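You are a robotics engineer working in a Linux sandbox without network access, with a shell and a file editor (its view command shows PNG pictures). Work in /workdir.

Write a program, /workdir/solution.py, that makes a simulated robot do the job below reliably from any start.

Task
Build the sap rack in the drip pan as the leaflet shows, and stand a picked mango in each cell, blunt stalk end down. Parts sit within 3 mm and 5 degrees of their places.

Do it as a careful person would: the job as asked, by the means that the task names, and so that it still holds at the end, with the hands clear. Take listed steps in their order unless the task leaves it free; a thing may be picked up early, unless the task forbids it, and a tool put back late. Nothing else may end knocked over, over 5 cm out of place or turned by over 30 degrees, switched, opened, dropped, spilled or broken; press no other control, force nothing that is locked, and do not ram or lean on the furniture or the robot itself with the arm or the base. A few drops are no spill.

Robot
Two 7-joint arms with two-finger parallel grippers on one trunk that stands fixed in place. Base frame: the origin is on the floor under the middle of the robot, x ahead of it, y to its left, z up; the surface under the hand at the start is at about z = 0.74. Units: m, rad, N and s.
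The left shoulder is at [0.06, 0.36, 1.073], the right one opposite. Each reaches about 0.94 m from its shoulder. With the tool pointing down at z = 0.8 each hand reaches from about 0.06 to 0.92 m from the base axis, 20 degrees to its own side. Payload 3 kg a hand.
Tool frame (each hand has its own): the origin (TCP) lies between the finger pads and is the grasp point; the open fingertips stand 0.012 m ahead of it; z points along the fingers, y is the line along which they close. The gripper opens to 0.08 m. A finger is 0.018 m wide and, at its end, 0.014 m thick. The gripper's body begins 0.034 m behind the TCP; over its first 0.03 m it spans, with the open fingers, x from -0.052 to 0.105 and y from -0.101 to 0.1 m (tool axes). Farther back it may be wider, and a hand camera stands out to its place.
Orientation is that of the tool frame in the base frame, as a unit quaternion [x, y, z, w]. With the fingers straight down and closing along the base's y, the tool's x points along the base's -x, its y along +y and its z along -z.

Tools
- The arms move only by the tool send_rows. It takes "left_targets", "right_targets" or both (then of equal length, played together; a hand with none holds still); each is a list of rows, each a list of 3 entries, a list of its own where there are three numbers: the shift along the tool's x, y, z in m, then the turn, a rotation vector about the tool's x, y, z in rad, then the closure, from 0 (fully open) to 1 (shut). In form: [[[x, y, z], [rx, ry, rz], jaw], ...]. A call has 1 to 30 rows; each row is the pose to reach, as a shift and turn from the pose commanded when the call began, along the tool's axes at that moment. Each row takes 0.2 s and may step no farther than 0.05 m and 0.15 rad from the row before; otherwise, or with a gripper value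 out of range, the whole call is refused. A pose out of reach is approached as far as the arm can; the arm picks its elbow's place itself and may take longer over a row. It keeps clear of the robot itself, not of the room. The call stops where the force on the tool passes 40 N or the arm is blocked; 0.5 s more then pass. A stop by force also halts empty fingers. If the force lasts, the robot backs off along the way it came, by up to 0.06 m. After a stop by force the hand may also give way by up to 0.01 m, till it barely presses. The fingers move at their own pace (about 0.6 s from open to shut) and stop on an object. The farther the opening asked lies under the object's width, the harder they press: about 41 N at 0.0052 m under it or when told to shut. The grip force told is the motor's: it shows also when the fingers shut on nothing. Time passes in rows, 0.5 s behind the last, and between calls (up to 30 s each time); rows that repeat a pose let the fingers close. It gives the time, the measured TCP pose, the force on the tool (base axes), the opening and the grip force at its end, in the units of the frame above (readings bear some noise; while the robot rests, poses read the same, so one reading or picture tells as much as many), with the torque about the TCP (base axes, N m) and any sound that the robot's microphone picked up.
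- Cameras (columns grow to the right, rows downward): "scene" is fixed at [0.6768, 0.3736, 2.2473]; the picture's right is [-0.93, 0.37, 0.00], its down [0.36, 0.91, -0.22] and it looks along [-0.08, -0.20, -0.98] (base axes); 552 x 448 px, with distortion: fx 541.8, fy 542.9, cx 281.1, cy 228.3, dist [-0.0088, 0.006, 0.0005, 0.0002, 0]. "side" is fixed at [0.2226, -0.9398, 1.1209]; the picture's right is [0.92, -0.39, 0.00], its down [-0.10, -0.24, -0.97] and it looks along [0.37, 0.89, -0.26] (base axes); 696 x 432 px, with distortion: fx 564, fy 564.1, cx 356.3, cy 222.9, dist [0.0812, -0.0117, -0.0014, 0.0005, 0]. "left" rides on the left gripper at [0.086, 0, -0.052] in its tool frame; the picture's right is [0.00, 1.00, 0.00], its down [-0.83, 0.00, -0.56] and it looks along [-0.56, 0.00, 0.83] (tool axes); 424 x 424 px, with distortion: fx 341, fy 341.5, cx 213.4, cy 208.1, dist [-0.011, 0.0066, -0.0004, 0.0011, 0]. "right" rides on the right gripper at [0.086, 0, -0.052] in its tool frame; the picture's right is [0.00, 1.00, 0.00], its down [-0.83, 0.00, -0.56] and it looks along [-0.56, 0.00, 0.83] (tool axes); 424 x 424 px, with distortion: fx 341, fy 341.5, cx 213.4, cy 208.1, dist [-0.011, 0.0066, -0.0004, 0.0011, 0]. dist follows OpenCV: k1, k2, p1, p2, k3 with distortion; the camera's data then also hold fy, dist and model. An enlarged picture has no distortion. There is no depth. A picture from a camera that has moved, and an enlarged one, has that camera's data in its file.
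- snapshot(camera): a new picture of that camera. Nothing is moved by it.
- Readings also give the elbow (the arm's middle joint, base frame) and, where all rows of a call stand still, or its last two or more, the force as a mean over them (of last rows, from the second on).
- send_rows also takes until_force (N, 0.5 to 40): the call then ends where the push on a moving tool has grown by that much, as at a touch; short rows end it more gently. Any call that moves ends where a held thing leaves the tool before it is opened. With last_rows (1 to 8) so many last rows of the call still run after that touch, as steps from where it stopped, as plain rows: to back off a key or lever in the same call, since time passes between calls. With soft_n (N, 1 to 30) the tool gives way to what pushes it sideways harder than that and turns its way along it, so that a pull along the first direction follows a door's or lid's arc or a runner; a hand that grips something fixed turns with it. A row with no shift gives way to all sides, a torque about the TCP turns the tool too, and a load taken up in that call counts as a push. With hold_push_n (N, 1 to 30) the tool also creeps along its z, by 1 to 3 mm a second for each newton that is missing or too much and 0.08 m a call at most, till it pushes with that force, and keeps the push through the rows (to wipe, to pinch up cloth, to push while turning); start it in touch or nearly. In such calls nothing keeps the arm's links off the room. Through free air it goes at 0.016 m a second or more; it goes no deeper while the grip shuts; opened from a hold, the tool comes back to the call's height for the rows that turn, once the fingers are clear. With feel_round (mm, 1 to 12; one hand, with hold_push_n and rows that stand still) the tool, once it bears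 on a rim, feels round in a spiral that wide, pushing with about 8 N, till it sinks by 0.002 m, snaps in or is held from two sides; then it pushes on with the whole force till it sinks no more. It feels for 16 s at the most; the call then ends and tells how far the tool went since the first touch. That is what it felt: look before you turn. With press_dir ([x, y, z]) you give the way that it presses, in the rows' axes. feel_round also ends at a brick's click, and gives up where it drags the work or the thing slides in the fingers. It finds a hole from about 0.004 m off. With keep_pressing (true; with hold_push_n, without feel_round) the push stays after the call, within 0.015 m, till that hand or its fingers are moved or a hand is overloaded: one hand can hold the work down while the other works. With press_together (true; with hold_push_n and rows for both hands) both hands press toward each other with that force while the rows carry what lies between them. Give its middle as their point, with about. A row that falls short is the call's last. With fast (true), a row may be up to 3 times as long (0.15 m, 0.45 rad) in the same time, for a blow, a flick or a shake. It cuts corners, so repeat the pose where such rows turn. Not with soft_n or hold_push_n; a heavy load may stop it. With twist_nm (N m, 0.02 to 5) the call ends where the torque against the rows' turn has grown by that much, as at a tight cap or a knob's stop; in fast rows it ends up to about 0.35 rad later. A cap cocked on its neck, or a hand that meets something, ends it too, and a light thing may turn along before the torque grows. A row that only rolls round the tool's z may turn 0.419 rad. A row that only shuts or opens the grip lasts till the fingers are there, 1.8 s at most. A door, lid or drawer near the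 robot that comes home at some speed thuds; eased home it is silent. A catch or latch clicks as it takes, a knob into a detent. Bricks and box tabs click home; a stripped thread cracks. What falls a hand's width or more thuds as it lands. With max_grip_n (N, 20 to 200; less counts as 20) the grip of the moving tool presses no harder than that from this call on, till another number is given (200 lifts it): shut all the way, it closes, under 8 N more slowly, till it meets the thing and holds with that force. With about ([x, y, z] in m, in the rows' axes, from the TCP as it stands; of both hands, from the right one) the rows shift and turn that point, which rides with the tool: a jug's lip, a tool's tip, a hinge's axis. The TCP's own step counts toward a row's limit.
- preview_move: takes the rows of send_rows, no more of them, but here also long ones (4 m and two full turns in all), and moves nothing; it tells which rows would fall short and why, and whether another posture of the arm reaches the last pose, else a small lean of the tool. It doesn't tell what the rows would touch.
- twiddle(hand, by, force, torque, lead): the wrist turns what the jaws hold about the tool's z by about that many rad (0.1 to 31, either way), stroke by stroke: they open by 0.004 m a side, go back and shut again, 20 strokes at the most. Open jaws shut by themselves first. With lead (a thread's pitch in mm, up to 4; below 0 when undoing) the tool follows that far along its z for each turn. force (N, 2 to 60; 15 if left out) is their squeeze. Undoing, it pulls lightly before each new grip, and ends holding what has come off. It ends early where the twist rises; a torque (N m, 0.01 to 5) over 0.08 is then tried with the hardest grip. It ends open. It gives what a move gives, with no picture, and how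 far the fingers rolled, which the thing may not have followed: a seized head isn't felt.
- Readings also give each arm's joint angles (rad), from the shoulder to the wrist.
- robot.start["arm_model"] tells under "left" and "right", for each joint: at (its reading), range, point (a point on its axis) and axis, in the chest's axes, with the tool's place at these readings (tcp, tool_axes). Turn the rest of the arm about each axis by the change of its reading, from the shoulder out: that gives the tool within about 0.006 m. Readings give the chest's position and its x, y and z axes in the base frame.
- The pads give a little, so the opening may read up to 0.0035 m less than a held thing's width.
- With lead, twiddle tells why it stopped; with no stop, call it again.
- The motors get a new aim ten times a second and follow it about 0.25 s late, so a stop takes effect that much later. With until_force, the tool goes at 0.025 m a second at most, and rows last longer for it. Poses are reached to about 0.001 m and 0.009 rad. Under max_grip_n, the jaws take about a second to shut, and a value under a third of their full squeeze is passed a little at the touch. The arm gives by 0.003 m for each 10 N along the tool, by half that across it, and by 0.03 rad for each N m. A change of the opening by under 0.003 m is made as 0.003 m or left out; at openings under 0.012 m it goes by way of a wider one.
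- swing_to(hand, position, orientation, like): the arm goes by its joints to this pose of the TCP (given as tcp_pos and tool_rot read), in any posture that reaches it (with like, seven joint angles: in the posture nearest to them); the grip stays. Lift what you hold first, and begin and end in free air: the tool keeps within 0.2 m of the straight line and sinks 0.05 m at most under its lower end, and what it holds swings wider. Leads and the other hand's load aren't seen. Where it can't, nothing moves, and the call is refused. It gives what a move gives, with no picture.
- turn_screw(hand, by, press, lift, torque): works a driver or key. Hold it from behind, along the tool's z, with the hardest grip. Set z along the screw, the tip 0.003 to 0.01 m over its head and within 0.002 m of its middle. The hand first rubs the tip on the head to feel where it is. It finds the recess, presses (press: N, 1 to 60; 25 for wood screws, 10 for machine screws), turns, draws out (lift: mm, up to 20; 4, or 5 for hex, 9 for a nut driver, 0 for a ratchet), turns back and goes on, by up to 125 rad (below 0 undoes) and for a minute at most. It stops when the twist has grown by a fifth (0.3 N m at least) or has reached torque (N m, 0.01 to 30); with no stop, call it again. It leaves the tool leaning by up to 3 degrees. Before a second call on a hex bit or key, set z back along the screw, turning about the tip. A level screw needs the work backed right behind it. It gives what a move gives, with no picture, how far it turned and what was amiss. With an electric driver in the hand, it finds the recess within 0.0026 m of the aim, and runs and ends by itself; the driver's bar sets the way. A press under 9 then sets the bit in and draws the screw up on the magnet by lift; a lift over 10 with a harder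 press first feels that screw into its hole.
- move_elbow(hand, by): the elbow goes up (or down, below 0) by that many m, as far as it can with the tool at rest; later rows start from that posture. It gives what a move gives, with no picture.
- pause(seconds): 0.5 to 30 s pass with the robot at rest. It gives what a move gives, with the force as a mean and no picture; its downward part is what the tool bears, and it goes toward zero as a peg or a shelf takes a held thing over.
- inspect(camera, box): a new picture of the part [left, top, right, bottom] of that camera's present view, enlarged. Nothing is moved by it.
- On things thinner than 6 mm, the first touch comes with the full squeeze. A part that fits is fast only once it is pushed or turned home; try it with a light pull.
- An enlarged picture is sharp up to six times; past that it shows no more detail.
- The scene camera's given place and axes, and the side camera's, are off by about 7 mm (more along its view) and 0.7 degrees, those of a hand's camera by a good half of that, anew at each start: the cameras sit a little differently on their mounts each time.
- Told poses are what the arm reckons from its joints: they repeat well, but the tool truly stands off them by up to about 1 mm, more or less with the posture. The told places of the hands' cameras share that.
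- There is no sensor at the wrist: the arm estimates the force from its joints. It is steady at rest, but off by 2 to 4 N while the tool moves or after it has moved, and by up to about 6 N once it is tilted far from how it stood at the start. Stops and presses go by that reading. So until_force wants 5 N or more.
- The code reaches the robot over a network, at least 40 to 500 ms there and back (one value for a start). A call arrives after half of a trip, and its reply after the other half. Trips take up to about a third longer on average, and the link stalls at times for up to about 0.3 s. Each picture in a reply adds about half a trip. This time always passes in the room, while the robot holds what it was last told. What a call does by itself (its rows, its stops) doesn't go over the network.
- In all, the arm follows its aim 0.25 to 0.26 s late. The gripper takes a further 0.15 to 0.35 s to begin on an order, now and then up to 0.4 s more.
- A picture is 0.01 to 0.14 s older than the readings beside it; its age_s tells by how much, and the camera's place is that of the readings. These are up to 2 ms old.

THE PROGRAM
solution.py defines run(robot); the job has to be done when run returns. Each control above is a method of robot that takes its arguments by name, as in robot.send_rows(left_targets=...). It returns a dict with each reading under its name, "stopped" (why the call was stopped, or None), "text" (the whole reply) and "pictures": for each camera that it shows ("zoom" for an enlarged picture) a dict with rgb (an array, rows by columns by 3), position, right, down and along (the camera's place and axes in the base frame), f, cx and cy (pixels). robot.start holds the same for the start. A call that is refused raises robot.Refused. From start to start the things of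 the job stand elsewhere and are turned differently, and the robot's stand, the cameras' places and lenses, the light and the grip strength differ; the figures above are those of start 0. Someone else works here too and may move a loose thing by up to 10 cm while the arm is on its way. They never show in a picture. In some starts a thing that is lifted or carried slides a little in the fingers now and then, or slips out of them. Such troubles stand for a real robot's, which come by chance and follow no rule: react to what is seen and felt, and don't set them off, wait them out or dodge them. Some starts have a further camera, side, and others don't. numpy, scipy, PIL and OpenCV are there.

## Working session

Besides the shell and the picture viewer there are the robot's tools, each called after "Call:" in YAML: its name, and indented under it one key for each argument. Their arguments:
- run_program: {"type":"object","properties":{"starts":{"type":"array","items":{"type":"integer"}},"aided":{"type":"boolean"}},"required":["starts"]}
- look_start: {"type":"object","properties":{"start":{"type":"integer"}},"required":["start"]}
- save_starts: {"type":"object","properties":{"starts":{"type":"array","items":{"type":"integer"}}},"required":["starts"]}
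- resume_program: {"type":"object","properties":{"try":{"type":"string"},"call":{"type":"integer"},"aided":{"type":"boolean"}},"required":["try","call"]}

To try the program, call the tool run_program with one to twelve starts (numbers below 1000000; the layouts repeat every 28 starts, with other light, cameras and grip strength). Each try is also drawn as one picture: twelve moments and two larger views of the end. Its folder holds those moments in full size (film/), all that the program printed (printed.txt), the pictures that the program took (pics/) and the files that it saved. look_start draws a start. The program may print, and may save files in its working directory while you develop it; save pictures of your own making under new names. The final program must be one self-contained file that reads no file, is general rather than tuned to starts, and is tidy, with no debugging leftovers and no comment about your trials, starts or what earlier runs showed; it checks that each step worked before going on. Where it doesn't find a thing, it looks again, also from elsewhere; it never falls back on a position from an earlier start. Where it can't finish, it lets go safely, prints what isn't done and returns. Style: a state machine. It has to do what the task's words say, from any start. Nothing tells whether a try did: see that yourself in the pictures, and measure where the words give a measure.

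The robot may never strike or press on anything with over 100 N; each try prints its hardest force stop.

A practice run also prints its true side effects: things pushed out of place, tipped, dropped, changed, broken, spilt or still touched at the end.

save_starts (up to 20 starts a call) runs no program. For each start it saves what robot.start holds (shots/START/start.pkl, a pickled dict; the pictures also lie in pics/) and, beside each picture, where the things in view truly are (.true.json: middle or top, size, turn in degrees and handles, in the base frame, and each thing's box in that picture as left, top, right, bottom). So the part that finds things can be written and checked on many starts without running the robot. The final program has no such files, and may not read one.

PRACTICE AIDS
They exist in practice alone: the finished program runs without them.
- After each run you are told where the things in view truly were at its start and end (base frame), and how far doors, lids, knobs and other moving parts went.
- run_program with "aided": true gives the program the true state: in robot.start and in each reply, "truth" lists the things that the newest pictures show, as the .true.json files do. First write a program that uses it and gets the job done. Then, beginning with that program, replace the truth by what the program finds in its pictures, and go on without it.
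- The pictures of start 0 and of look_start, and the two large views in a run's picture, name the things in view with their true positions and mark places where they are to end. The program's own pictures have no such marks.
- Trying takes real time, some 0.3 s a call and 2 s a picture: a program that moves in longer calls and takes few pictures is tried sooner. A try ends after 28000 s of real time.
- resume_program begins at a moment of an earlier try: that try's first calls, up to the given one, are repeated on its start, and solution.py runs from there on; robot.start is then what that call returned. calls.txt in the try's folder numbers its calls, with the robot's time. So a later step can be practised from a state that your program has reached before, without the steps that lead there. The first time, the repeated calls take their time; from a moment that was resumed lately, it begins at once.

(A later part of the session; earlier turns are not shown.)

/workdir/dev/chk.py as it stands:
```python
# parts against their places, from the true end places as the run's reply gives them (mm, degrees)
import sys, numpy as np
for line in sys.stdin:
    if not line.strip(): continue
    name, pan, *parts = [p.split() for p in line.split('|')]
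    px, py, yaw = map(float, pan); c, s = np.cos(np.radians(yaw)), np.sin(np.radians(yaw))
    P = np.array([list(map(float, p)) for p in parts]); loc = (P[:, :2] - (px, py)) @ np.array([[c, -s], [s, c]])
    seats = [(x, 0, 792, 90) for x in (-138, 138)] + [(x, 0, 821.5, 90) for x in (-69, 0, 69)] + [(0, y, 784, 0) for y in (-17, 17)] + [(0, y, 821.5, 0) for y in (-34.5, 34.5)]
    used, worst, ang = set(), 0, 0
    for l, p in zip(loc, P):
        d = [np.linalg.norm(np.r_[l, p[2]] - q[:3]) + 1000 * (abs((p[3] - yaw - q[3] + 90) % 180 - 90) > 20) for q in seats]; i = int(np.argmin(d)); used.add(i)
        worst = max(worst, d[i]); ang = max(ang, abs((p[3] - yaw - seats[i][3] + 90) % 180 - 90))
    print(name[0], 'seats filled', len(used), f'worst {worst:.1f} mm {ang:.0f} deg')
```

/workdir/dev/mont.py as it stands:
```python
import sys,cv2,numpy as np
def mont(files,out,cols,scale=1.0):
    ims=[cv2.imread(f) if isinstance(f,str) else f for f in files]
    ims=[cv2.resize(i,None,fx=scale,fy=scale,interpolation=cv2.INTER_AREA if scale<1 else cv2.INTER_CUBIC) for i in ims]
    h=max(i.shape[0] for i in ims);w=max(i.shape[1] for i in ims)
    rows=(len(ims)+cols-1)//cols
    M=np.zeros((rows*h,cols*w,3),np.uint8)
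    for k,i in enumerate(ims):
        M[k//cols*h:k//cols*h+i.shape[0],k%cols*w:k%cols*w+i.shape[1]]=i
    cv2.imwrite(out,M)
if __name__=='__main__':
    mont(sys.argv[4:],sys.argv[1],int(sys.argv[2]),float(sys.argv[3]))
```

```bash
cd /workdir; python3 dev/chk.py <<'E'
272|495 75 166|629 41 792 76|361 108 792 76|562 58 821 76|496 75 821 76|428 91 821 76|501 91 784 -14|504 108 821 -14|491 57 784 -14|487 41 821 -14
273|544 8 -110|591 137 792 160|498 -122 792 160|522 -57 822 -20|568 73 822 160|544 8 822 160|561 1 784 -110|577 -4 822 -110|528 14 784 -110|512 20 821 -110
274|437 149 179|299 150 792 -90|575 149 792 90|506 149 821 89|367 149 822 90|436 149 821 90|437 131 784 0|437 184 821 0|438 167 784 0|437 115 821 0
275|524 -66 18|393 -111 792 108|655 -23 792 108|589 -45 821 108|523 -66 821 108|458 -88 821 109|519 -50 784 -162|534 -99 821 -161|529 -84 784 -162|513 -34 821 -161
276|591 156 -99|613 292 792 -9|570 19 792 171|591 156 821 -9|601 224 821 -9|580 87 821 -9|608 152 784 -99|557 161 821 -99|574 159 784 -99|625 150 821 -99
277|453 8 -32|336 81 792 58|569 -66 792 58|394 45 822 58|453 7 822 58|511 -29 821 58|443 -7 784 -32|471 37 821 -32|462 23 784 -32|434 -22 821 -32
278|583 16 17|715 56 792 107|451 -25 792 107|649 36 822 107|583 16 822 107|517 -5 822 107|590 -1 784 -163|573 49 821 -163|579 33 784 -163|593 -17 822 -163
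279|433 120 -161|303 76 792 109|564 166 792 109|368 98 821 109|433 121 821 109|498 144 821 109|440 105 784 -161|444 88 821 -161|428 138 784 19|422 154 821 19
280|527 2 78|497 -133 792 -12|555 137 792 168|541 69 822 168|526 2 822 168|512 -65 822 168|509 5 784 -102|493 9 821 -102|543 -1 784 -102|560 -5 822 -102
281|602 -63 -98|621 74 792 172|584 -200 792 -8|603 -63 821 -8|612 6 821 -8|594 -131 821 -8|585 -60 784 -98|569 -58 821 -98|620 -66 784 -98|637 -68 821 -98
282|496 100 -13|630 67 792 77|361 132 792 77|563 83 821 77|496 100 822 77|429 115 821 77|501 116 784 -13|487 66 821 -13|492 82 784 -13|504 133 821 -13
283|449 108 149|331 179 792 -121|568 38 792 59|390 143 822 -121|449 108 821 -121|509 72 821 -121|459 123 784 -31|467 137 821 -31|440 93 784 -31|432 78 821 -31
E
timeout 540 python3 dev/lean.py $(for s in $(seq 272 283); do echo 081_start$s; done); python3 dev/mont.py pics/end081.png 4 0.7 $(for s in $(seq 272 283); do ls runs/081_start$s/pics/*_zoom.png | sort -t/ -k4 -n | tail -1; done)
```

```text
272 seats filled 9 worst 2.0 mm 0 deg
273 seats filled 9 worst 1.7 mm 0 deg
274 seats filled 9 worst 2.4 mm 1 deg
275 seats filled 9 worst 2.4 mm 1 deg
276 seats filled 9 worst 1.4 mm 0 deg
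277 seats filled 9 worst 1.3 mm 0 deg
278 seats filled 9 worst 2.2 mm 0 deg
279 seats filled 9 worst 2.0 mm 0 deg
280 seats filled 9 worst 1.5 mm 0 deg
281 seats filled 9 worst 1.7 mm 0 deg
282 seats filled 9 worst 2.0 mm 0 deg
283 seats filled 9 worst 1.3 mm 0 deg
081_start272 pan 0.62 6deg(0.91) 1deg(0.81) 4deg(0.56) 7deg(0.67)
081_start273 pan 0.65 6deg(0.84) 3deg(0.79) 5deg(0.74) 3deg(0.75)
081_start274 pan 0.61 10deg(0.88) 9deg(0.83) 8deg(0.56) 2deg(0.85)
081_start275 pan 0.63 2deg(0.74) 3deg(0.65) 6deg(0.76) 7deg(0.81)
081_start276 pan 0.62 3deg(0.72) 2deg(0.77) 2deg(0.70) 8deg(0.77)
081_start277 pan 0.66 6deg(0.76) 9deg(0.81) 9deg(0.58) 1deg(0.71)
081_start278 pan 0.58 5deg(0.84) 2deg(0.74) 5deg(0.63) 6deg(0.67)
081_start279 pan 0.63 2deg(0.88) 2deg(0.76) 7deg(0.59) 1deg(0.76)
081_start280 pan 0.62 5deg(0.83) 1deg(0.83) 2deg(0.66) 2deg(0.81)
081_start281 pan 0.58 9deg(0.70) 2deg(0.67) 3deg(0.83) 15deg(0.88)
081_start282 pan 0.66 1deg(0.91) 5deg(0.77) 8deg(0.62) 10deg(0.56)
081_start283 pan 0.65 2deg(0.87) 6deg(0.77) 9deg(0.66) 2deg(0.65)
```

View /workdir/pics/end081.png

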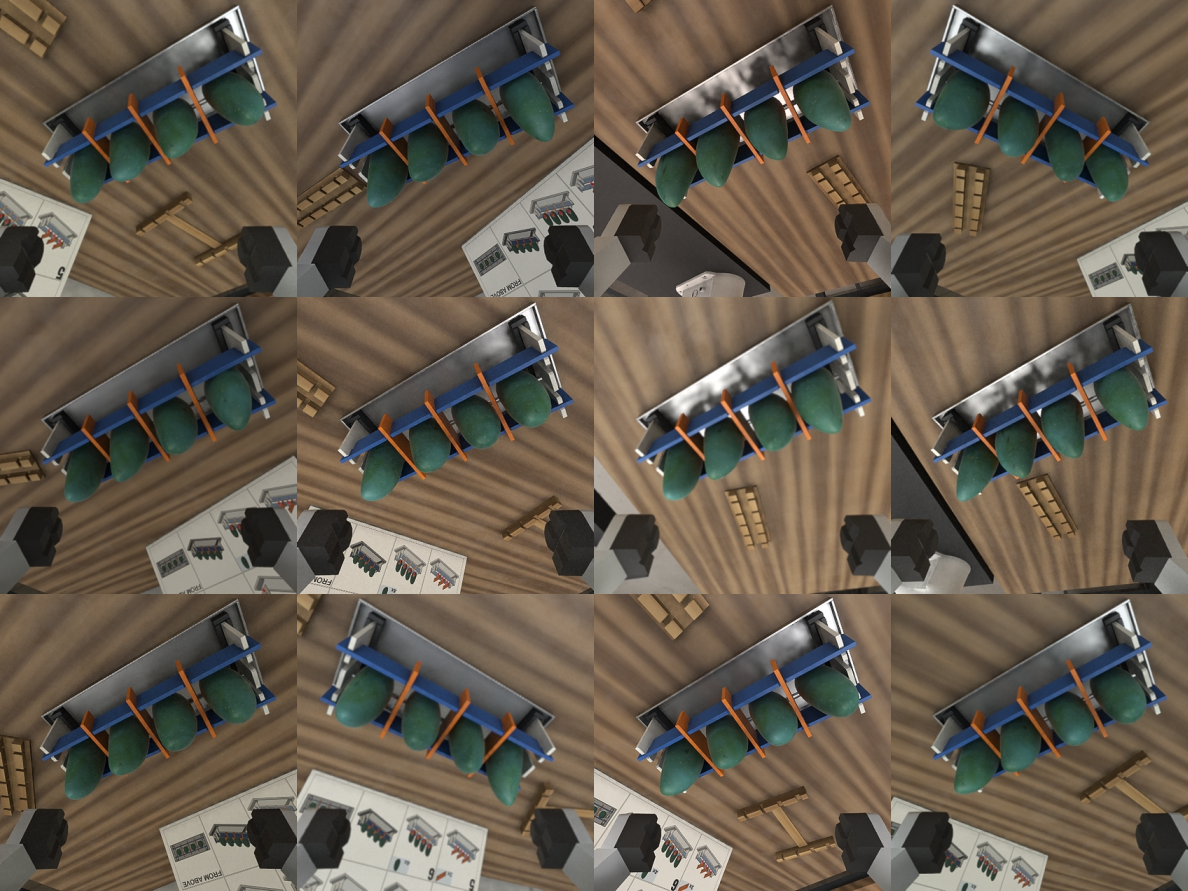

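```bash
cd /workdir && md5sum solution.py runs/final_v5.py && wc -l solution.py && cat dev/chk.py && cat dev/lean.py && ls
```

```text
53ce63605ef28c2bcbff46392c04809f  solution.py
53ce63605ef28c2bcbff46392c04809f  runs/final_v5.py
2399 solution.py
# parts against their places, from the true end places as the run's reply gives them (mm, degrees)
import sys, numpy as np
for line in sys.stdin:
    if not line.strip(): continue
    name, pan, *parts = [p.split() for p in line.split('|')]
    px, py, yaw = map(float, pan); c, s = np.cos(np.radians(yaw)), np.sin(np.radians(yaw))
    P = np.array([list(map(float, p)) for p in parts]); loc = (P[:, :2] - (px, py)) @ np.array([[c, -s], [s, c]])
    seats = [(x, 0, 792, 90) for x in (-138, 138)] + [(x, 0, 821.5, 90) for x in (-69, 0, 69)] + [(0, y, 784, 0) for y in (-17, 17)] + [(0, y, 821.5, 0) for y in (-34.5, 34.5)]
    used, worst, ang = set(), 0, 0
    for l, p in zip(loc, P):
        d = [np.linalg.norm(np.r_[l, p[2]] - q[:3]) + 1000 * (abs((p[3] - yaw - q[3] + 90) % 180 - 90) > 20) for q in seats]; i = int(np.argmin(d)); used.add(i)
        worst = max(worst, d[i]); ang = max(ang, abs((p[3] - yaw - seats[i][3] + 90) % 180 - 90))
    print(name[0], 'seats filled', len(used), f'worst {worst:.1f} mm {ang:.0f} deg')
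# offline: lean of the mangoes in the last two hand pictures of a run:  python3 dev/lean.py 049_start167 ...
import sys; sys.path.insert(0,'/workdir/dev')
from lib import *
import json,glob
from types import SimpleNamespace as NS
from PIL import Image
from rep import overlay
np.set_printoptions(precision=1,suppress=True,linewidth=200)
for run in sys.argv[1:]:
    allf=sorted(glob.glob(f'runs/{run}/pics/*_zoom.png'),key=lambda f:int(f.split('/')[-1].split('_')[0]))
    def make(files,opening):
        arm=NS(mount=Arm.MOUNT,cast=np.zeros(2),opening=opening,other=NS(pose=shift(0,0,5),opening=0.08),MOUNT=Arm.MOUNT)
        pics=[]
        for f in files:
            p=json.load(open(f[:-3]+'json')); p['rgb']=np.array(Image.open(f).convert('RGB')); pics.append(p)
        arm.cast=colour_cast(pics); views=[]
        for p in pics:
            cam=pose(Rotation.from_matrix(np.array([p['right'],p['down'],p['along']]).T).as_matrix(),np.array(p['position']))
            arm.pose=cam@inverse(Arm.MOUNT); views.append(View(p,arm))
        return arm,views
    first=make(allf[:4],0.05)[1]+make(allf[4:8],0.05)[1]
    arm,views=make(allf[-2:],0.08)
    find_mount(views); mount=arm.mount
    pan=Body(PAN,np.eye(4)); pan.riders=[Body(k,f,pan) for k in FLAT_PARTS for f in k.seats]
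    res=[]
    for x,y,yaw in TableMap(first).find(*FOOTPRINTS[PAN],2,np.arange(0,180,3)*DEG,apart=0.02):
        pan.frame=level(x,y,TABLE,yaw); arm.mount=mount
        search(pan,nearby(pan,24*MM,6*DEG,3*MM),views,[])
        fit({pan:ON_TABLE},views,[],ROUGH,calibrate=True)
        res.append((fit({pan:ON_TABLE},views,[],ROUGH,calibrate=True)[pan],pan.frame,arm.mount))
    s,pan.frame,arm.mount=max(res,key=lambda r:r[0])
    scene=[pan]+pan.riders; ms=[]
    for f in MANGO.seats:
        m=Body(MANGO,f,pan); ms.append(m)
    scene+=ms; out=[]
    for i,m in enumerate(ms):
        rs=[]
        for a in range(0,360,45):
            m.frame=spun(MANGO.seats[i],a*DEG)
            rs.append((trace(m,ANYHOW,leaning(m),views,scene),m.frame))
        sh,m.frame=max(rs,key=lambda r:r[0])
        out.append(f'{np.degrees(np.arccos(-m.frame[2,0])):.0f}deg({sh:.2f})')
    print(run,f'pan {s:.2f}',*out,flush=True)
    cv2.imwrite(f'/tmp/lean_{run}.png',np.hstack([overlay(v,ms,scene,scale=2) for v in views]))
build.sh
dev
pics
runs
shots
solution.py
src
start0
```

Call:
run_program:
  starts: [284,285,286,287,288,289,290,291]

```text
start 284: the program ran to its end; ended at 937 s after 625 calls; force stops 0; side effects: none; picture: runs/082_start284/film.png
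truly, at the start (base frame, m): drip pan middle [0.422, -0.014, 0.753], turned 146.0 degrees; end plate middle [0.459, -0.385, 0.795], turned -28.0 degrees; end plate middle [0.439, -0.422, 0.795], turned -28.0 degrees; cell divider middle [0.519, -0.275, 0.766], turned -28.0 degrees; cell divider middle [0.499, -0.312, 0.766], turned -28.0 degrees; cell divider middle [0.479, -0.349, 0.766], turned -28.0 degrees; bearer rod middle [0.444, 0.32, 0.761], turned -62.0 degrees; side rail middle [0.518, 0.36, 0.766], turned -62.0 degrees; bearer rod middle [0.481, 0.34, 0.761], turned -62.0 degrees; side rail middle [0.555, 0.38, 0.766], turned -62.0 degrees; picked mango middle [0.712, -0.219, 0.763], turned -8.0 degrees; picked mango middle [0.683, -0.317, 0.763], turned -15.0 degrees; picked mango middle [0.667, -0.435, 0.763], turned 11.0 degrees; picked mango middle [0.7, -0.098, 0.763], turned -81.0 degrees; plate stand middle [0.479, -0.349, 0.75], turned -118.0 degrees; rail rest middle [0.5, 0.35, 0.751], turned -62.0 degrees
truly, at the end (base frame, m): drip pan middle [0.422, -0.014, 0.753], turned 146.0 degrees; end plate middle [0.536, -0.092, 0.792], turned 56.0 degrees; end plate middle [0.307, 0.063, 0.792], turned 56.0 degrees; cell divider middle [0.422, -0.015, 0.822], turned 56.0 degrees; cell divider middle [0.479, -0.053, 0.821], turned 56.0 degrees; cell divider middle [0.364, 0.024, 0.821], turned 56.0 degrees; bearer rod middle [0.432, 0.0, 0.784], turned -34.0 degrees; side rail middle [0.402, -0.043, 0.821], turned 146.0 degrees; bearer rod middle [0.411, -0.029, 0.784], turned -34.0 degrees; side rail middle [0.441, 0.014, 0.821], turned -34.0 degrees; picked mango middle [0.51, -0.071, 0.841], turned 64.0 degrees; picked mango middle [0.446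, -0.028, 0.838], turned -29.0 degrees; picked mango middle [0.389, 0.01, 0.839], turned -32.0 degrees; picked mango middle [0.332, 0.048, 0.839], turned -25.0 degrees
grasp: a thing has slipped out of the fingers
The rack is built and the mangoes stand in it.

start 285: the program ran to its end; ended at 964 s after 603 calls; force stops 0; side effects: none; picture: runs/082_start285/film.png
truly, at the start (base frame, m): drip pan middle [0.454, 0.05, 0.753], turned -174.0 degrees; end plate middle [0.443, -0.221, 0.795], turned 34.0 degrees; end plate middle [0.466, -0.256, 0.795], turned 34.0 degrees; cell divider middle [0.373, -0.116, 0.766], turned 34.0 degrees; cell divider middle [0.396, -0.151, 0.766], turned 34.0 degrees; cell divider middle [0.42, -0.186, 0.766], turned 34.0 degrees; bearer rod middle [0.495, 0.362, 0.761], turned -78.0 degrees; side rail middle [0.577, 0.378, 0.766], turned -78.0 degrees; bearer rod middle [0.536, 0.37, 0.761], turned -78.0 degrees; side rail middle [0.619, 0.387, 0.766], turned -78.0 degrees; picked mango middle [0.605, -0.111, 0.763], turned -13.0 degrees; picked mango middle [0.701, -0.221, 0.763], turned 8.0 degrees; picked mango middle [0.622, -0.321, 0.763], turned 5.0 degrees; picked mango middle [0.725, 0.044, 0.763], turned -64.0 degrees; plate stand middle [0.42, -0.186, 0.75], turned -56.0 degrees; rail rest middle [0.557, 0.374, 0.751], turned -78.0 degrees
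truly, at the end (base frame, m): drip pan middle [0.454, 0.05, 0.753], turned -174.0 degrees; end plate middle [0.591, 0.063, 0.792], turned 96.0 degrees; end plate middle [0.316, 0.034, 0.792], turned 96.0 degrees; cell divider middle [0.385, 0.042, 0.822], turned 96.0 degrees; cell divider middle [0.454, 0.049, 0.822], turned 96.0 degrees; cell divider middle [0.522, 0.056, 0.822], turned 96.0 degrees; bearer rod middle [0.454, 0.031, 0.784], turned -174.0 degrees; side rail middle [0.45, 0.083, 0.821], turned 6.0 degrees; bearer rod middle [0.452, 0.066, 0.784], turned -174.0 degrees; side rail middle [0.457, 0.014, 0.822], turned -174.0 degrees; picked mango middle [0.422, 0.043, 0.838], turned 149.0 degrees; picked mango middle [0.349, 0.033, 0.841], turned 90.0 degrees; picked mango middle [0.494, 0.051, 0.839], turned -162.0 degrees; picked mango middle [0.552, 0.057, 0.838], turned 31.0 degrees
The rack is built and the mangoes stand in it.

start 286: the program ran to its end; ended at 1198 s after 616 calls; force stops 0; side effects: none; picture: runs/082_start286/film.png
truly, at the start (base frame, m): drip pan middle [0.63, 0.054, 0.753], turned 157.0 degrees; end plate middle [0.663, -0.258, 0.795], turned 1.0 degrees; end plate middle [0.664, -0.3, 0.795], turned 1.0 degrees; cell divider middle [0.659, -0.132, 0.766], turned 1.0 degrees; cell divider middle [0.66, -0.174, 0.766], turned 1.0 degrees; cell divider middle [0.662, -0.216, 0.766], turned 1.0 degrees; bearer rod middle [0.724, 0.407, 0.761], turned -72.0 degrees; side rail middle [0.804, 0.433, 0.766], turned -72.0 degrees; bearer rod middle [0.764, 0.42, 0.761], turned -72.0 degrees; side rail middle [0.844, 0.447, 0.766], turned -72.0 degrees; picked mango middle [0.808, -0.169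, 0.763], turned -8.0 degrees; picked mango middle [0.853, -0.261, 0.763], turned 4.0 degrees; picked mango middle [0.811, -0.378, 0.763], turned -24.0 degrees; picked mango middle [0.885, 0.062, 0.763], turned -94.0 degrees; plate stand middle [0.662, -0.216, 0.75], turned -89.0 degrees
truly, at the end (base frame, m): drip pan middle [0.63, 0.054, 0.753], turned 157.0 degrees; end plate middle [0.503, 0.108, 0.792], turned 67.0 degrees; end plate middle [0.757, -0.002, 0.792], turned 67.0 degrees; cell divider middle [0.63, 0.054, 0.822], turned 66.0 degrees; cell divider middle [0.567, 0.081, 0.822], turned 67.0 degrees; cell divider middle [0.693, 0.026, 0.822], turned 67.0 degrees; bearer rod middle [0.637, 0.07, 0.784], turned -23.0 degrees; side rail middle [0.644, 0.085, 0.821], turned -23.0 degrees; bearer rod middle [0.623, 0.037, 0.784], turned -23.0 degrees; side rail middle [0.616, 0.022, 0.822], turned -23.0 degrees; picked mango middle [0.596, 0.062, 0.839], turned 91.0 degrees; picked mango middle [0.533, 0.09, 0.841], turned 71.0 degrees; picked mango middle [0.664, 0.037, 0.84], turned -163.0 degrees; picked mango middle [0.721, 0.015, 0.838], turned -45.0 degrees
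The rack is built and the mangoes stand in it.

start 287: the program ran to its end; ended at 962 s after 606 calls; force stops 0; side effects: none; picture: runs/082_start287/film.png
truly, at the start (base frame, m): drip pan middle [0.468, 0.022, 0.753], turned -153.0 degrees; end plate middle [0.468, -0.321, 0.795], turned -28.0 degrees; end plate middle [0.449, -0.358, 0.795], turned -28.0 degrees; cell divider middle [0.528, -0.211, 0.766], turned -28.0 degrees; cell divider middle [0.508, -0.248, 0.766], turned -28.0 degrees; cell divider middle [0.488, -0.284, 0.766], turned -28.0 degrees; bearer rod middle [0.445, 0.321, 0.761], turned -82.0 degrees; side rail middle [0.529, 0.333, 0.766], turned -82.0 degrees; bearer rod middle [0.487, 0.327, 0.761], turned -82.0 degrees; side rail middle [0.571, 0.339, 0.766], turned -82.0 degrees; picked mango middle [0.73, -0.141, 0.763], turned 20.0 degrees; picked mango middle [0.783, -0.28, 0.763], turned -4.0 degrees; picked mango middle [0.721, -0.377, 0.763], turned -13.0 degrees; picked mango middle [0.717, 0.092, 0.763], turned -72.0 degrees; rail rest middle [0.508, 0.33, 0.751], turned -82.0 degrees; plate stand middle [0.488, -0.284, 0.75], turned -118.0 degrees
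truly, at the end (base frame, m): drip pan middle [0.468, 0.022, 0.753], turned -153.0 degrees; end plate middle [0.345, -0.041, 0.792], turned 117.0 degrees; end plate middle [0.592, 0.083, 0.792], turned 117.0 degrees; cell divider middle [0.407, -0.01, 0.821], turned -63.0 degrees; cell divider middle [0.53, 0.052, 0.821], turned -63.0 degrees; cell divider middle [0.468, 0.021, 0.821], turned 116.0 degrees; bearer rod middle [0.477, 0.006, 0.784], turned -153.0 degrees; side rail middle [0.453, 0.052, 0.821], turned -153.0 degrees; bearer rod middle [0.46, 0.037, 0.784], turned -153.0 degrees; side rail middle [0.484, -0.01, 0.821], turned -153.0 degrees; picked mango middle [0.503, 0.038, 0.839], turned -131.0 degrees; picked mango middle [0.378, -0.025, 0.838], turned -152.0 degrees; picked mango middle [0.441, 0.007, 0.838], turned -144.0 degrees; picked mango middle [0.56, 0.069, 0.84], turned 100.0 degrees
The rack is built and the mangoes stand in it.

start 288: the program ran to its end; ended at 952 s after 611 calls; force stops 0; side effects: none; picture: runs/082_start288/film.png
truly, at the start (base frame, m): drip pan middle [0.66, 0.108, 0.753], turned -82.0 degrees; end plate middle [0.542, -0.276, 0.795], turned -32.0 degrees; end plate middle [0.52, -0.311, 0.795], turned -32.0 degrees; cell divider middle [0.609, -0.169, 0.766], turned -32.0 degrees; cell divider middle [0.587, -0.205, 0.766], turned -32.0 degrees; cell divider middle [0.565, -0.24, 0.766], turned -32.0 degrees; bearer rod middle [0.629, 0.499, 0.761], turned -108.0 degrees; side rail middle [0.709, 0.473, 0.766], turned -108.0 degrees; bearer rod middle [0.669, 0.486, 0.761], turned -108.0 degrees; side rail middle [0.749, 0.46, 0.766], turned -108.0 degrees; picked mango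 middle [0.795, -0.14, 0.763], turned 6.0 degrees; picked mango middle [0.766, -0.218, 0.763], turned 0.0 degrees; picked mango middle [0.854, -0.327, 0.763], turned -32.0 degrees; picked mango middle [0.83, 0.033, 0.763], turned -109.0 degrees; rail rest middle [0.689, 0.479, 0.751], turned -108.0 degrees
truly, at the end (base frame, m): drip pan middle [0.66, 0.108, 0.753], turned -82.0 degrees; end plate middle [0.64, 0.245, 0.792], turned 8.0 degrees; end plate middle [0.678, -0.029, 0.792], turned 8.0 degrees; cell divider middle [0.649, 0.176, 0.822], turned 8.0 degrees; cell divider middle [0.659, 0.107, 0.822], turned -172.0 degrees; cell divider middle [0.669, 0.039, 0.822], turned -172.0 degrees; bearer rod middle [0.642, 0.105, 0.784], turned -82.0 degrees; side rail middle [0.693, 0.112, 0.822], turned -82.0 degrees; bearer rod middle [0.677, 0.11, 0.784], turned -82.0 degrees; side rail middle [0.625, 0.103, 0.821], turned -82.0 degrees; picked mango middle [0.679, 0.004, 0.841], turned 163.0 degrees; picked mango middle [0.645, 0.205, 0.838], turned 86.0 degrees; picked mango middle [0.666, 0.073, 0.84], turned -7.0 degrees; picked mango middle [0.656, 0.142, 0.84], turned -6.0 degrees
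The rack is built and the mangoes stand in it.

start 289: the program ran to its end; ended at 896 s after 565 calls; force stops 0; side effects: none; picture: runs/082_start289/film.png
truly, at the start (base frame, m): drip pan middle [0.521, 0.115, 0.753], turned 129.0 degrees; end plate middle [0.576, -0.269, 0.795], turned -1.0 degrees; end plate middle [0.575, -0.311, 0.795], turned -1.0 degrees; cell divider middle [0.578, -0.143, 0.766], turned -1.0 degrees; cell divider middle [0.578, -0.185, 0.766], turned -1.0 degrees; cell divider middle [0.577, -0.227, 0.766], turned -1.0 degrees; bearer rod middle [0.728, 0.347, 0.761], turned -85.0 degrees; side rail middle [0.812, 0.355, 0.766], turned -85.0 degrees; bearer rod middle [0.769, 0.351, 0.761], turned -85.0 degrees; side rail middle [0.854, 0.359, 0.766], turned -85.0 degrees; picked mango middle [0.852, -0.102, 0.763], turned -3.0 degrees; picked mango middle [0.819, -0.206, 0.763], turned -8.0 degrees; picked mango middle [0.829, -0.333, 0.763], turned 17.0 degrees; picked mango middle [0.859, 0.09, 0.763], turned -68.0 degrees; plate stand middle [0.577, -0.227, 0.75], turned -91.0 degrees; rail rest middle [0.791, 0.353, 0.751], turned -85.0 degrees
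truly, at the end (base frame, m): drip pan middle [0.521, 0.115, 0.753], turned 129.0 degrees; end plate middle [0.434, 0.223, 0.792], turned 39.0 degrees; end plate middle [0.607, 0.008, 0.792], turned 39.0 degrees; cell divider middle [0.477, 0.169, 0.822], turned 39.0 degrees; cell divider middle [0.52, 0.116, 0.822], turned 39.0 degrees; cell divider middle [0.563, 0.062, 0.822], turned 39.0 degrees; bearer rod middle [0.534, 0.127, 0.784], turned -51.0 degrees; side rail middle [0.493, 0.094, 0.821], turned -51.0 degrees; bearer rod middle [0.507, 0.104, 0.784], turned -51.0 degrees; side rail middle [0.547, 0.137, 0.822], turned -51.0 degrees; picked mango middle [0.59, 0.037, 0.841], turned -118.0 degrees; picked mango middle [0.545, 0.088, 0.839], turned 21.0 degrees; picked mango middle [0.501, 0.143, 0.84], turned 25.0 degrees; picked mango middle [0.457, 0.197, 0.84], turned 25.0 degrees
The rack is built and the mangoes stand in it.

start 290: the program ran to its end; ended at 962 s after 601 calls; force stops 0; side effects: none; picture: runs/082_start290/film.png
truly, at the start (base frame, m): drip pan middle [0.51, 0.015, 0.753], turned -38.0 degrees; end plate middle [0.543, -0.372, 0.795], turned 12.0 degrees; end plate middle [0.552, -0.413, 0.795], turned 12.0 degrees; cell divider middle [0.517, -0.248, 0.766], turned 12.0 degrees; cell divider middle [0.525, -0.289, 0.766], turned 12.0 degrees; cell divider middle [0.534, -0.331, 0.766], turned 12.0 degrees; bearer rod middle [0.624, 0.33, 0.761], turned -72.0 degrees; side rail middle [0.704, 0.356, 0.766], turned -72.0 degrees; bearer rod middle [0.664, 0.343, 0.761], turned -72.0 degrees; side rail middle [0.744, 0.369, 0.766], turned -72.0 degrees; picked mango middle [0.714, -0.228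, 0.763], turned 16.0 degrees; picked mango middle [0.717, -0.325, 0.763], turned 1.0 degrees; picked mango middle [0.699, -0.465, 0.763], turned 23.0 degrees; picked mango middle [0.758, -0.02, 0.763], turned -52.0 degrees; rail rest middle [0.684, 0.349, 0.751], turned -72.0 degrees; plate stand middle [0.534, -0.331, 0.75], turned -78.0 degrees
truly, at the end (base frame, m): drip pan middle [0.51, 0.015, 0.753], turned -38.0 degrees; end plate middle [0.402, 0.101, 0.792], turned 52.0 degrees; end plate middle [0.619, -0.07, 0.792], turned 52.0 degrees; cell divider middle [0.456, 0.059, 0.821], turned 52.0 degrees; cell divider middle [0.51, 0.016, 0.822], turned 52.0 degrees; cell divider middle [0.565, -0.027, 0.821], turned 52.0 degrees; bearer rod middle [0.522, 0.029, 0.784], turned -38.0 degrees; side rail middle [0.532, 0.043, 0.821], turned -38.0 degrees; bearer rod middle [0.499, 0.002, 0.784], turned -38.0 degrees; side rail middle [0.489, -0.011, 0.821], turned -38.0 degrees; picked mango middle [0.595, -0.049, 0.84], turned 43.0 degrees; picked mango middle [0.483, 0.041, 0.839], turned -41.0 degrees; picked mango middle [0.534, 0.0, 0.839], turned -34.0 degrees; picked mango middle [0.425, 0.083, 0.838], turned -55.0 degrees
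The rack is built and the mangoes stand in it.

start 291: the program ran to its end; ended at 1049 s after 625 calls; force stops 0; side effects: none; picture: runs/082_start291/film.png
truly, at the start (base frame, m): drip pan middle [0.467, 0.12, 0.753], turned 162.0 degrees; end plate middle [0.479, -0.209, 0.795], turned 4.0 degrees; end plate middle [0.482, -0.251, 0.795], turned 4.0 degrees; cell divider middle [0.471, -0.083, 0.766], turned 4.0 degrees; cell divider middle [0.473, -0.125, 0.766], turned 4.0 degrees; cell divider middle [0.476, -0.167, 0.766], turned 4.0 degrees; bearer rod middle [0.542, 0.478, 0.761], turned -112.0 degrees; side rail middle [0.621, 0.446, 0.766], turned -112.0 degrees; bearer rod middle [0.581, 0.462, 0.761], turned -112.0 degrees; side rail middle [0.659, 0.43, 0.766], turned -112.0 degrees; picked mango middle [0.643, -0.076, 0.763], turned 3.0 degrees; picked mango middle [0.713, -0.182, 0.763], turned 26.0 degrees; picked mango middle [0.584, -0.357, 0.763], turned -13.0 degrees; picked mango middle [0.732, 0.159, 0.763], turned -108.0 degrees; rail rest middle [0.601, 0.454, 0.751], turned -112.0 degrees; plate stand middle [0.476, -0.167, 0.75], turned -86.0 degrees
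truly, at the end (base frame, m): drip pan middle [0.467, 0.12, 0.753], turned 162.0 degrees; end plate middle [0.336, 0.163, 0.792], turned -108.0 degrees; end plate middle [0.598, 0.077, 0.792], turned 72.0 degrees; cell divider middle [0.401, 0.142, 0.822], turned 72.0 degrees; cell divider middle [0.467, 0.12, 0.821], turned 72.0 degrees; cell divider middle [0.533, 0.099, 0.821], turned 72.0 degrees; bearer rod middle [0.462, 0.103, 0.784], turned -18.0 degrees; side rail middle [0.456, 0.087, 0.821], turned -18.0 degrees; bearer rod middle [0.472, 0.137, 0.784], turned -18.0 degrees; side rail middle [0.478, 0.153, 0.821], turned -18.0 degrees; picked mango middle [0.499, 0.112, 0.839], turned -12.0 degrees; picked mango middle [0.433, 0.134, 0.84], turned 11.0 degrees; picked mango middle [0.568, 0.092, 0.841], turned -76.0 degrees; picked mango middle [0.373, 0.151, 0.838], turned 172.0 degrees
grasp: a thing has slipped out of the fingers
The rack is built and the mangoes stand in it.
```

```bash
cd /workdir && python3 dev/chk.py <<'E'
284|422 -14 146|536 -92 792 56|307 63 792 56|422 -15 822 56|479 -53 821 56|364 24 821 56|432 0 784 -34|402 -43 821 146|411 -29 784 -34|441 14 821 -34
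285|454 50 -174|591 63 792 96|316 34 792 96|385 42 822 96|454 49 822 96|522 56 822 96|454 31 784 -174|450 83 821 6|452 66 784 -174|457 14 822 -174
286|630 54 157|503 108 792 67|757 -2 792 67|630 54 822 66|567 81 822 67|693 26 822 67|637 70 784 -23|644 85 821 -23|623 37 784 -23|616 22 822 -23
287|468 22 -153|345 -41 792 117|592 83 792 117|407 -10 821 -63|530 52 821 -63|468 21 821 116|477 6 784 -153|453 52 821 -153|460 37 784 -153|484 -10 821 -153
288|660 108 -82|640 245 792 8|678 -29 792 8|649 176 822 8|659 107 822 -172|669 39 822 -172|642 105 784 -82|693 112 822 -82|677 110 784 -82|625 103 821 -82
289|521 115 129|434 223 792 39|607 8 792 39|477 169 822 39|520 116 822 39|563 62 822 39|534 127 784 -51|493 94 821 -51|507 104 784 -51|547 137 822 -51
290|510 15 -38|402 101 792 52|619 -70 792 52|456 59 821 52|510 16 822 52|565 -27 821 52|522 29 784 -38|532 43 821 -38|499 2 784 -38|489 -11 821 -38
291|467 120 162|336 163 792 -108|598 77 792 72|401 142 822 72|467 120 821 72|533 99 821 72|462 103 784 -18|456 87 821 -18|472 137 784 -18|478 153 821 -18
E
timeout 550 python3 dev/lean.py 082_start284 082_start285 082_start286 082_start287 082_start288 082_start289 082_start290 082_start291
```

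```text
284 seats filled 9 worst 1.7 mm 0 deg
285 seats filled 9 worst 2.7 mm 0 deg
286 seats filled 9 worst 2.1 mm 1 deg
287 seats filled 9 worst 2.0 mm 1 deg
288 seats filled 9 worst 1.5 mm 0 deg
289 seats filled 9 worst 1.6 mm 0 deg
290 seats filled 9 worst 1.6 mm 0 deg
291 seats filled 9 worst 0.9 mm 0 deg
082_start284 pan 0.60 1deg(0.79) 10deg(0.53) 10deg(0.79) 10deg(0.88)
082_start285 pan 0.61 4deg(0.81) 5deg(0.81) 7deg(0.70) 11deg(0.65)
082_start286 pan 0.63 6deg(0.86) 2deg(0.76) 5deg(0.63) 4deg(0.71)
082_start287 pan 0.63 3deg(0.83) 5deg(0.83) 4deg(0.75) 1deg(0.73)
082_start288 pan 0.62 5deg(0.84) 3deg(0.79) 1deg(0.65) 4deg(0.68)
082_start289 pan 0.62 6deg(0.88) 4deg(0.71) 2deg(0.69) 2deg(0.73)
082_start290 pan 0.63 2deg(0.84) 10deg(0.73) 7deg(0.59) 7deg(0.63)
082_start291 pan 0.63 7deg(0.91) 3deg(0.83) 2deg(0.63) 6deg(0.77)
```

```bash
cd /workdir && python3 - <<'E'
import glob,cv2,numpy as np
ims=[]
for s in range(284,292):
    fs=sorted(glob.glob(f'runs/082_start{s}/pics/*_zoom.png'),key=lambda f:int(f.split('/')[-1].split('_')[0]))
    im=cv2.resize(cv2.imread(fs[-1]),(440,440)); cv2.putText(im,str(s),(8,28),0,0.9,(0,0,255),2); ims.append(im)
cv2.imwrite('pics/end082.png',np.vstack([np.hstack(ims[:4]),np.hstack(ims[4:])]))
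E
for s in 284 291; do echo == $s; cat runs/082_start$s/printed.txt; grep -n -i -E "left the|leaves|slip|thud|lost" runs/082_start$s/calls.txt | cut -c1-220; done
```

```text
== 284
grasp: a thing has slipped out of the fingers
The rack is built and the mangoes stand in it.
== 291
grasp: a thing has slipped out of the fingers
The rack is built and the mangoes stand in it.
```

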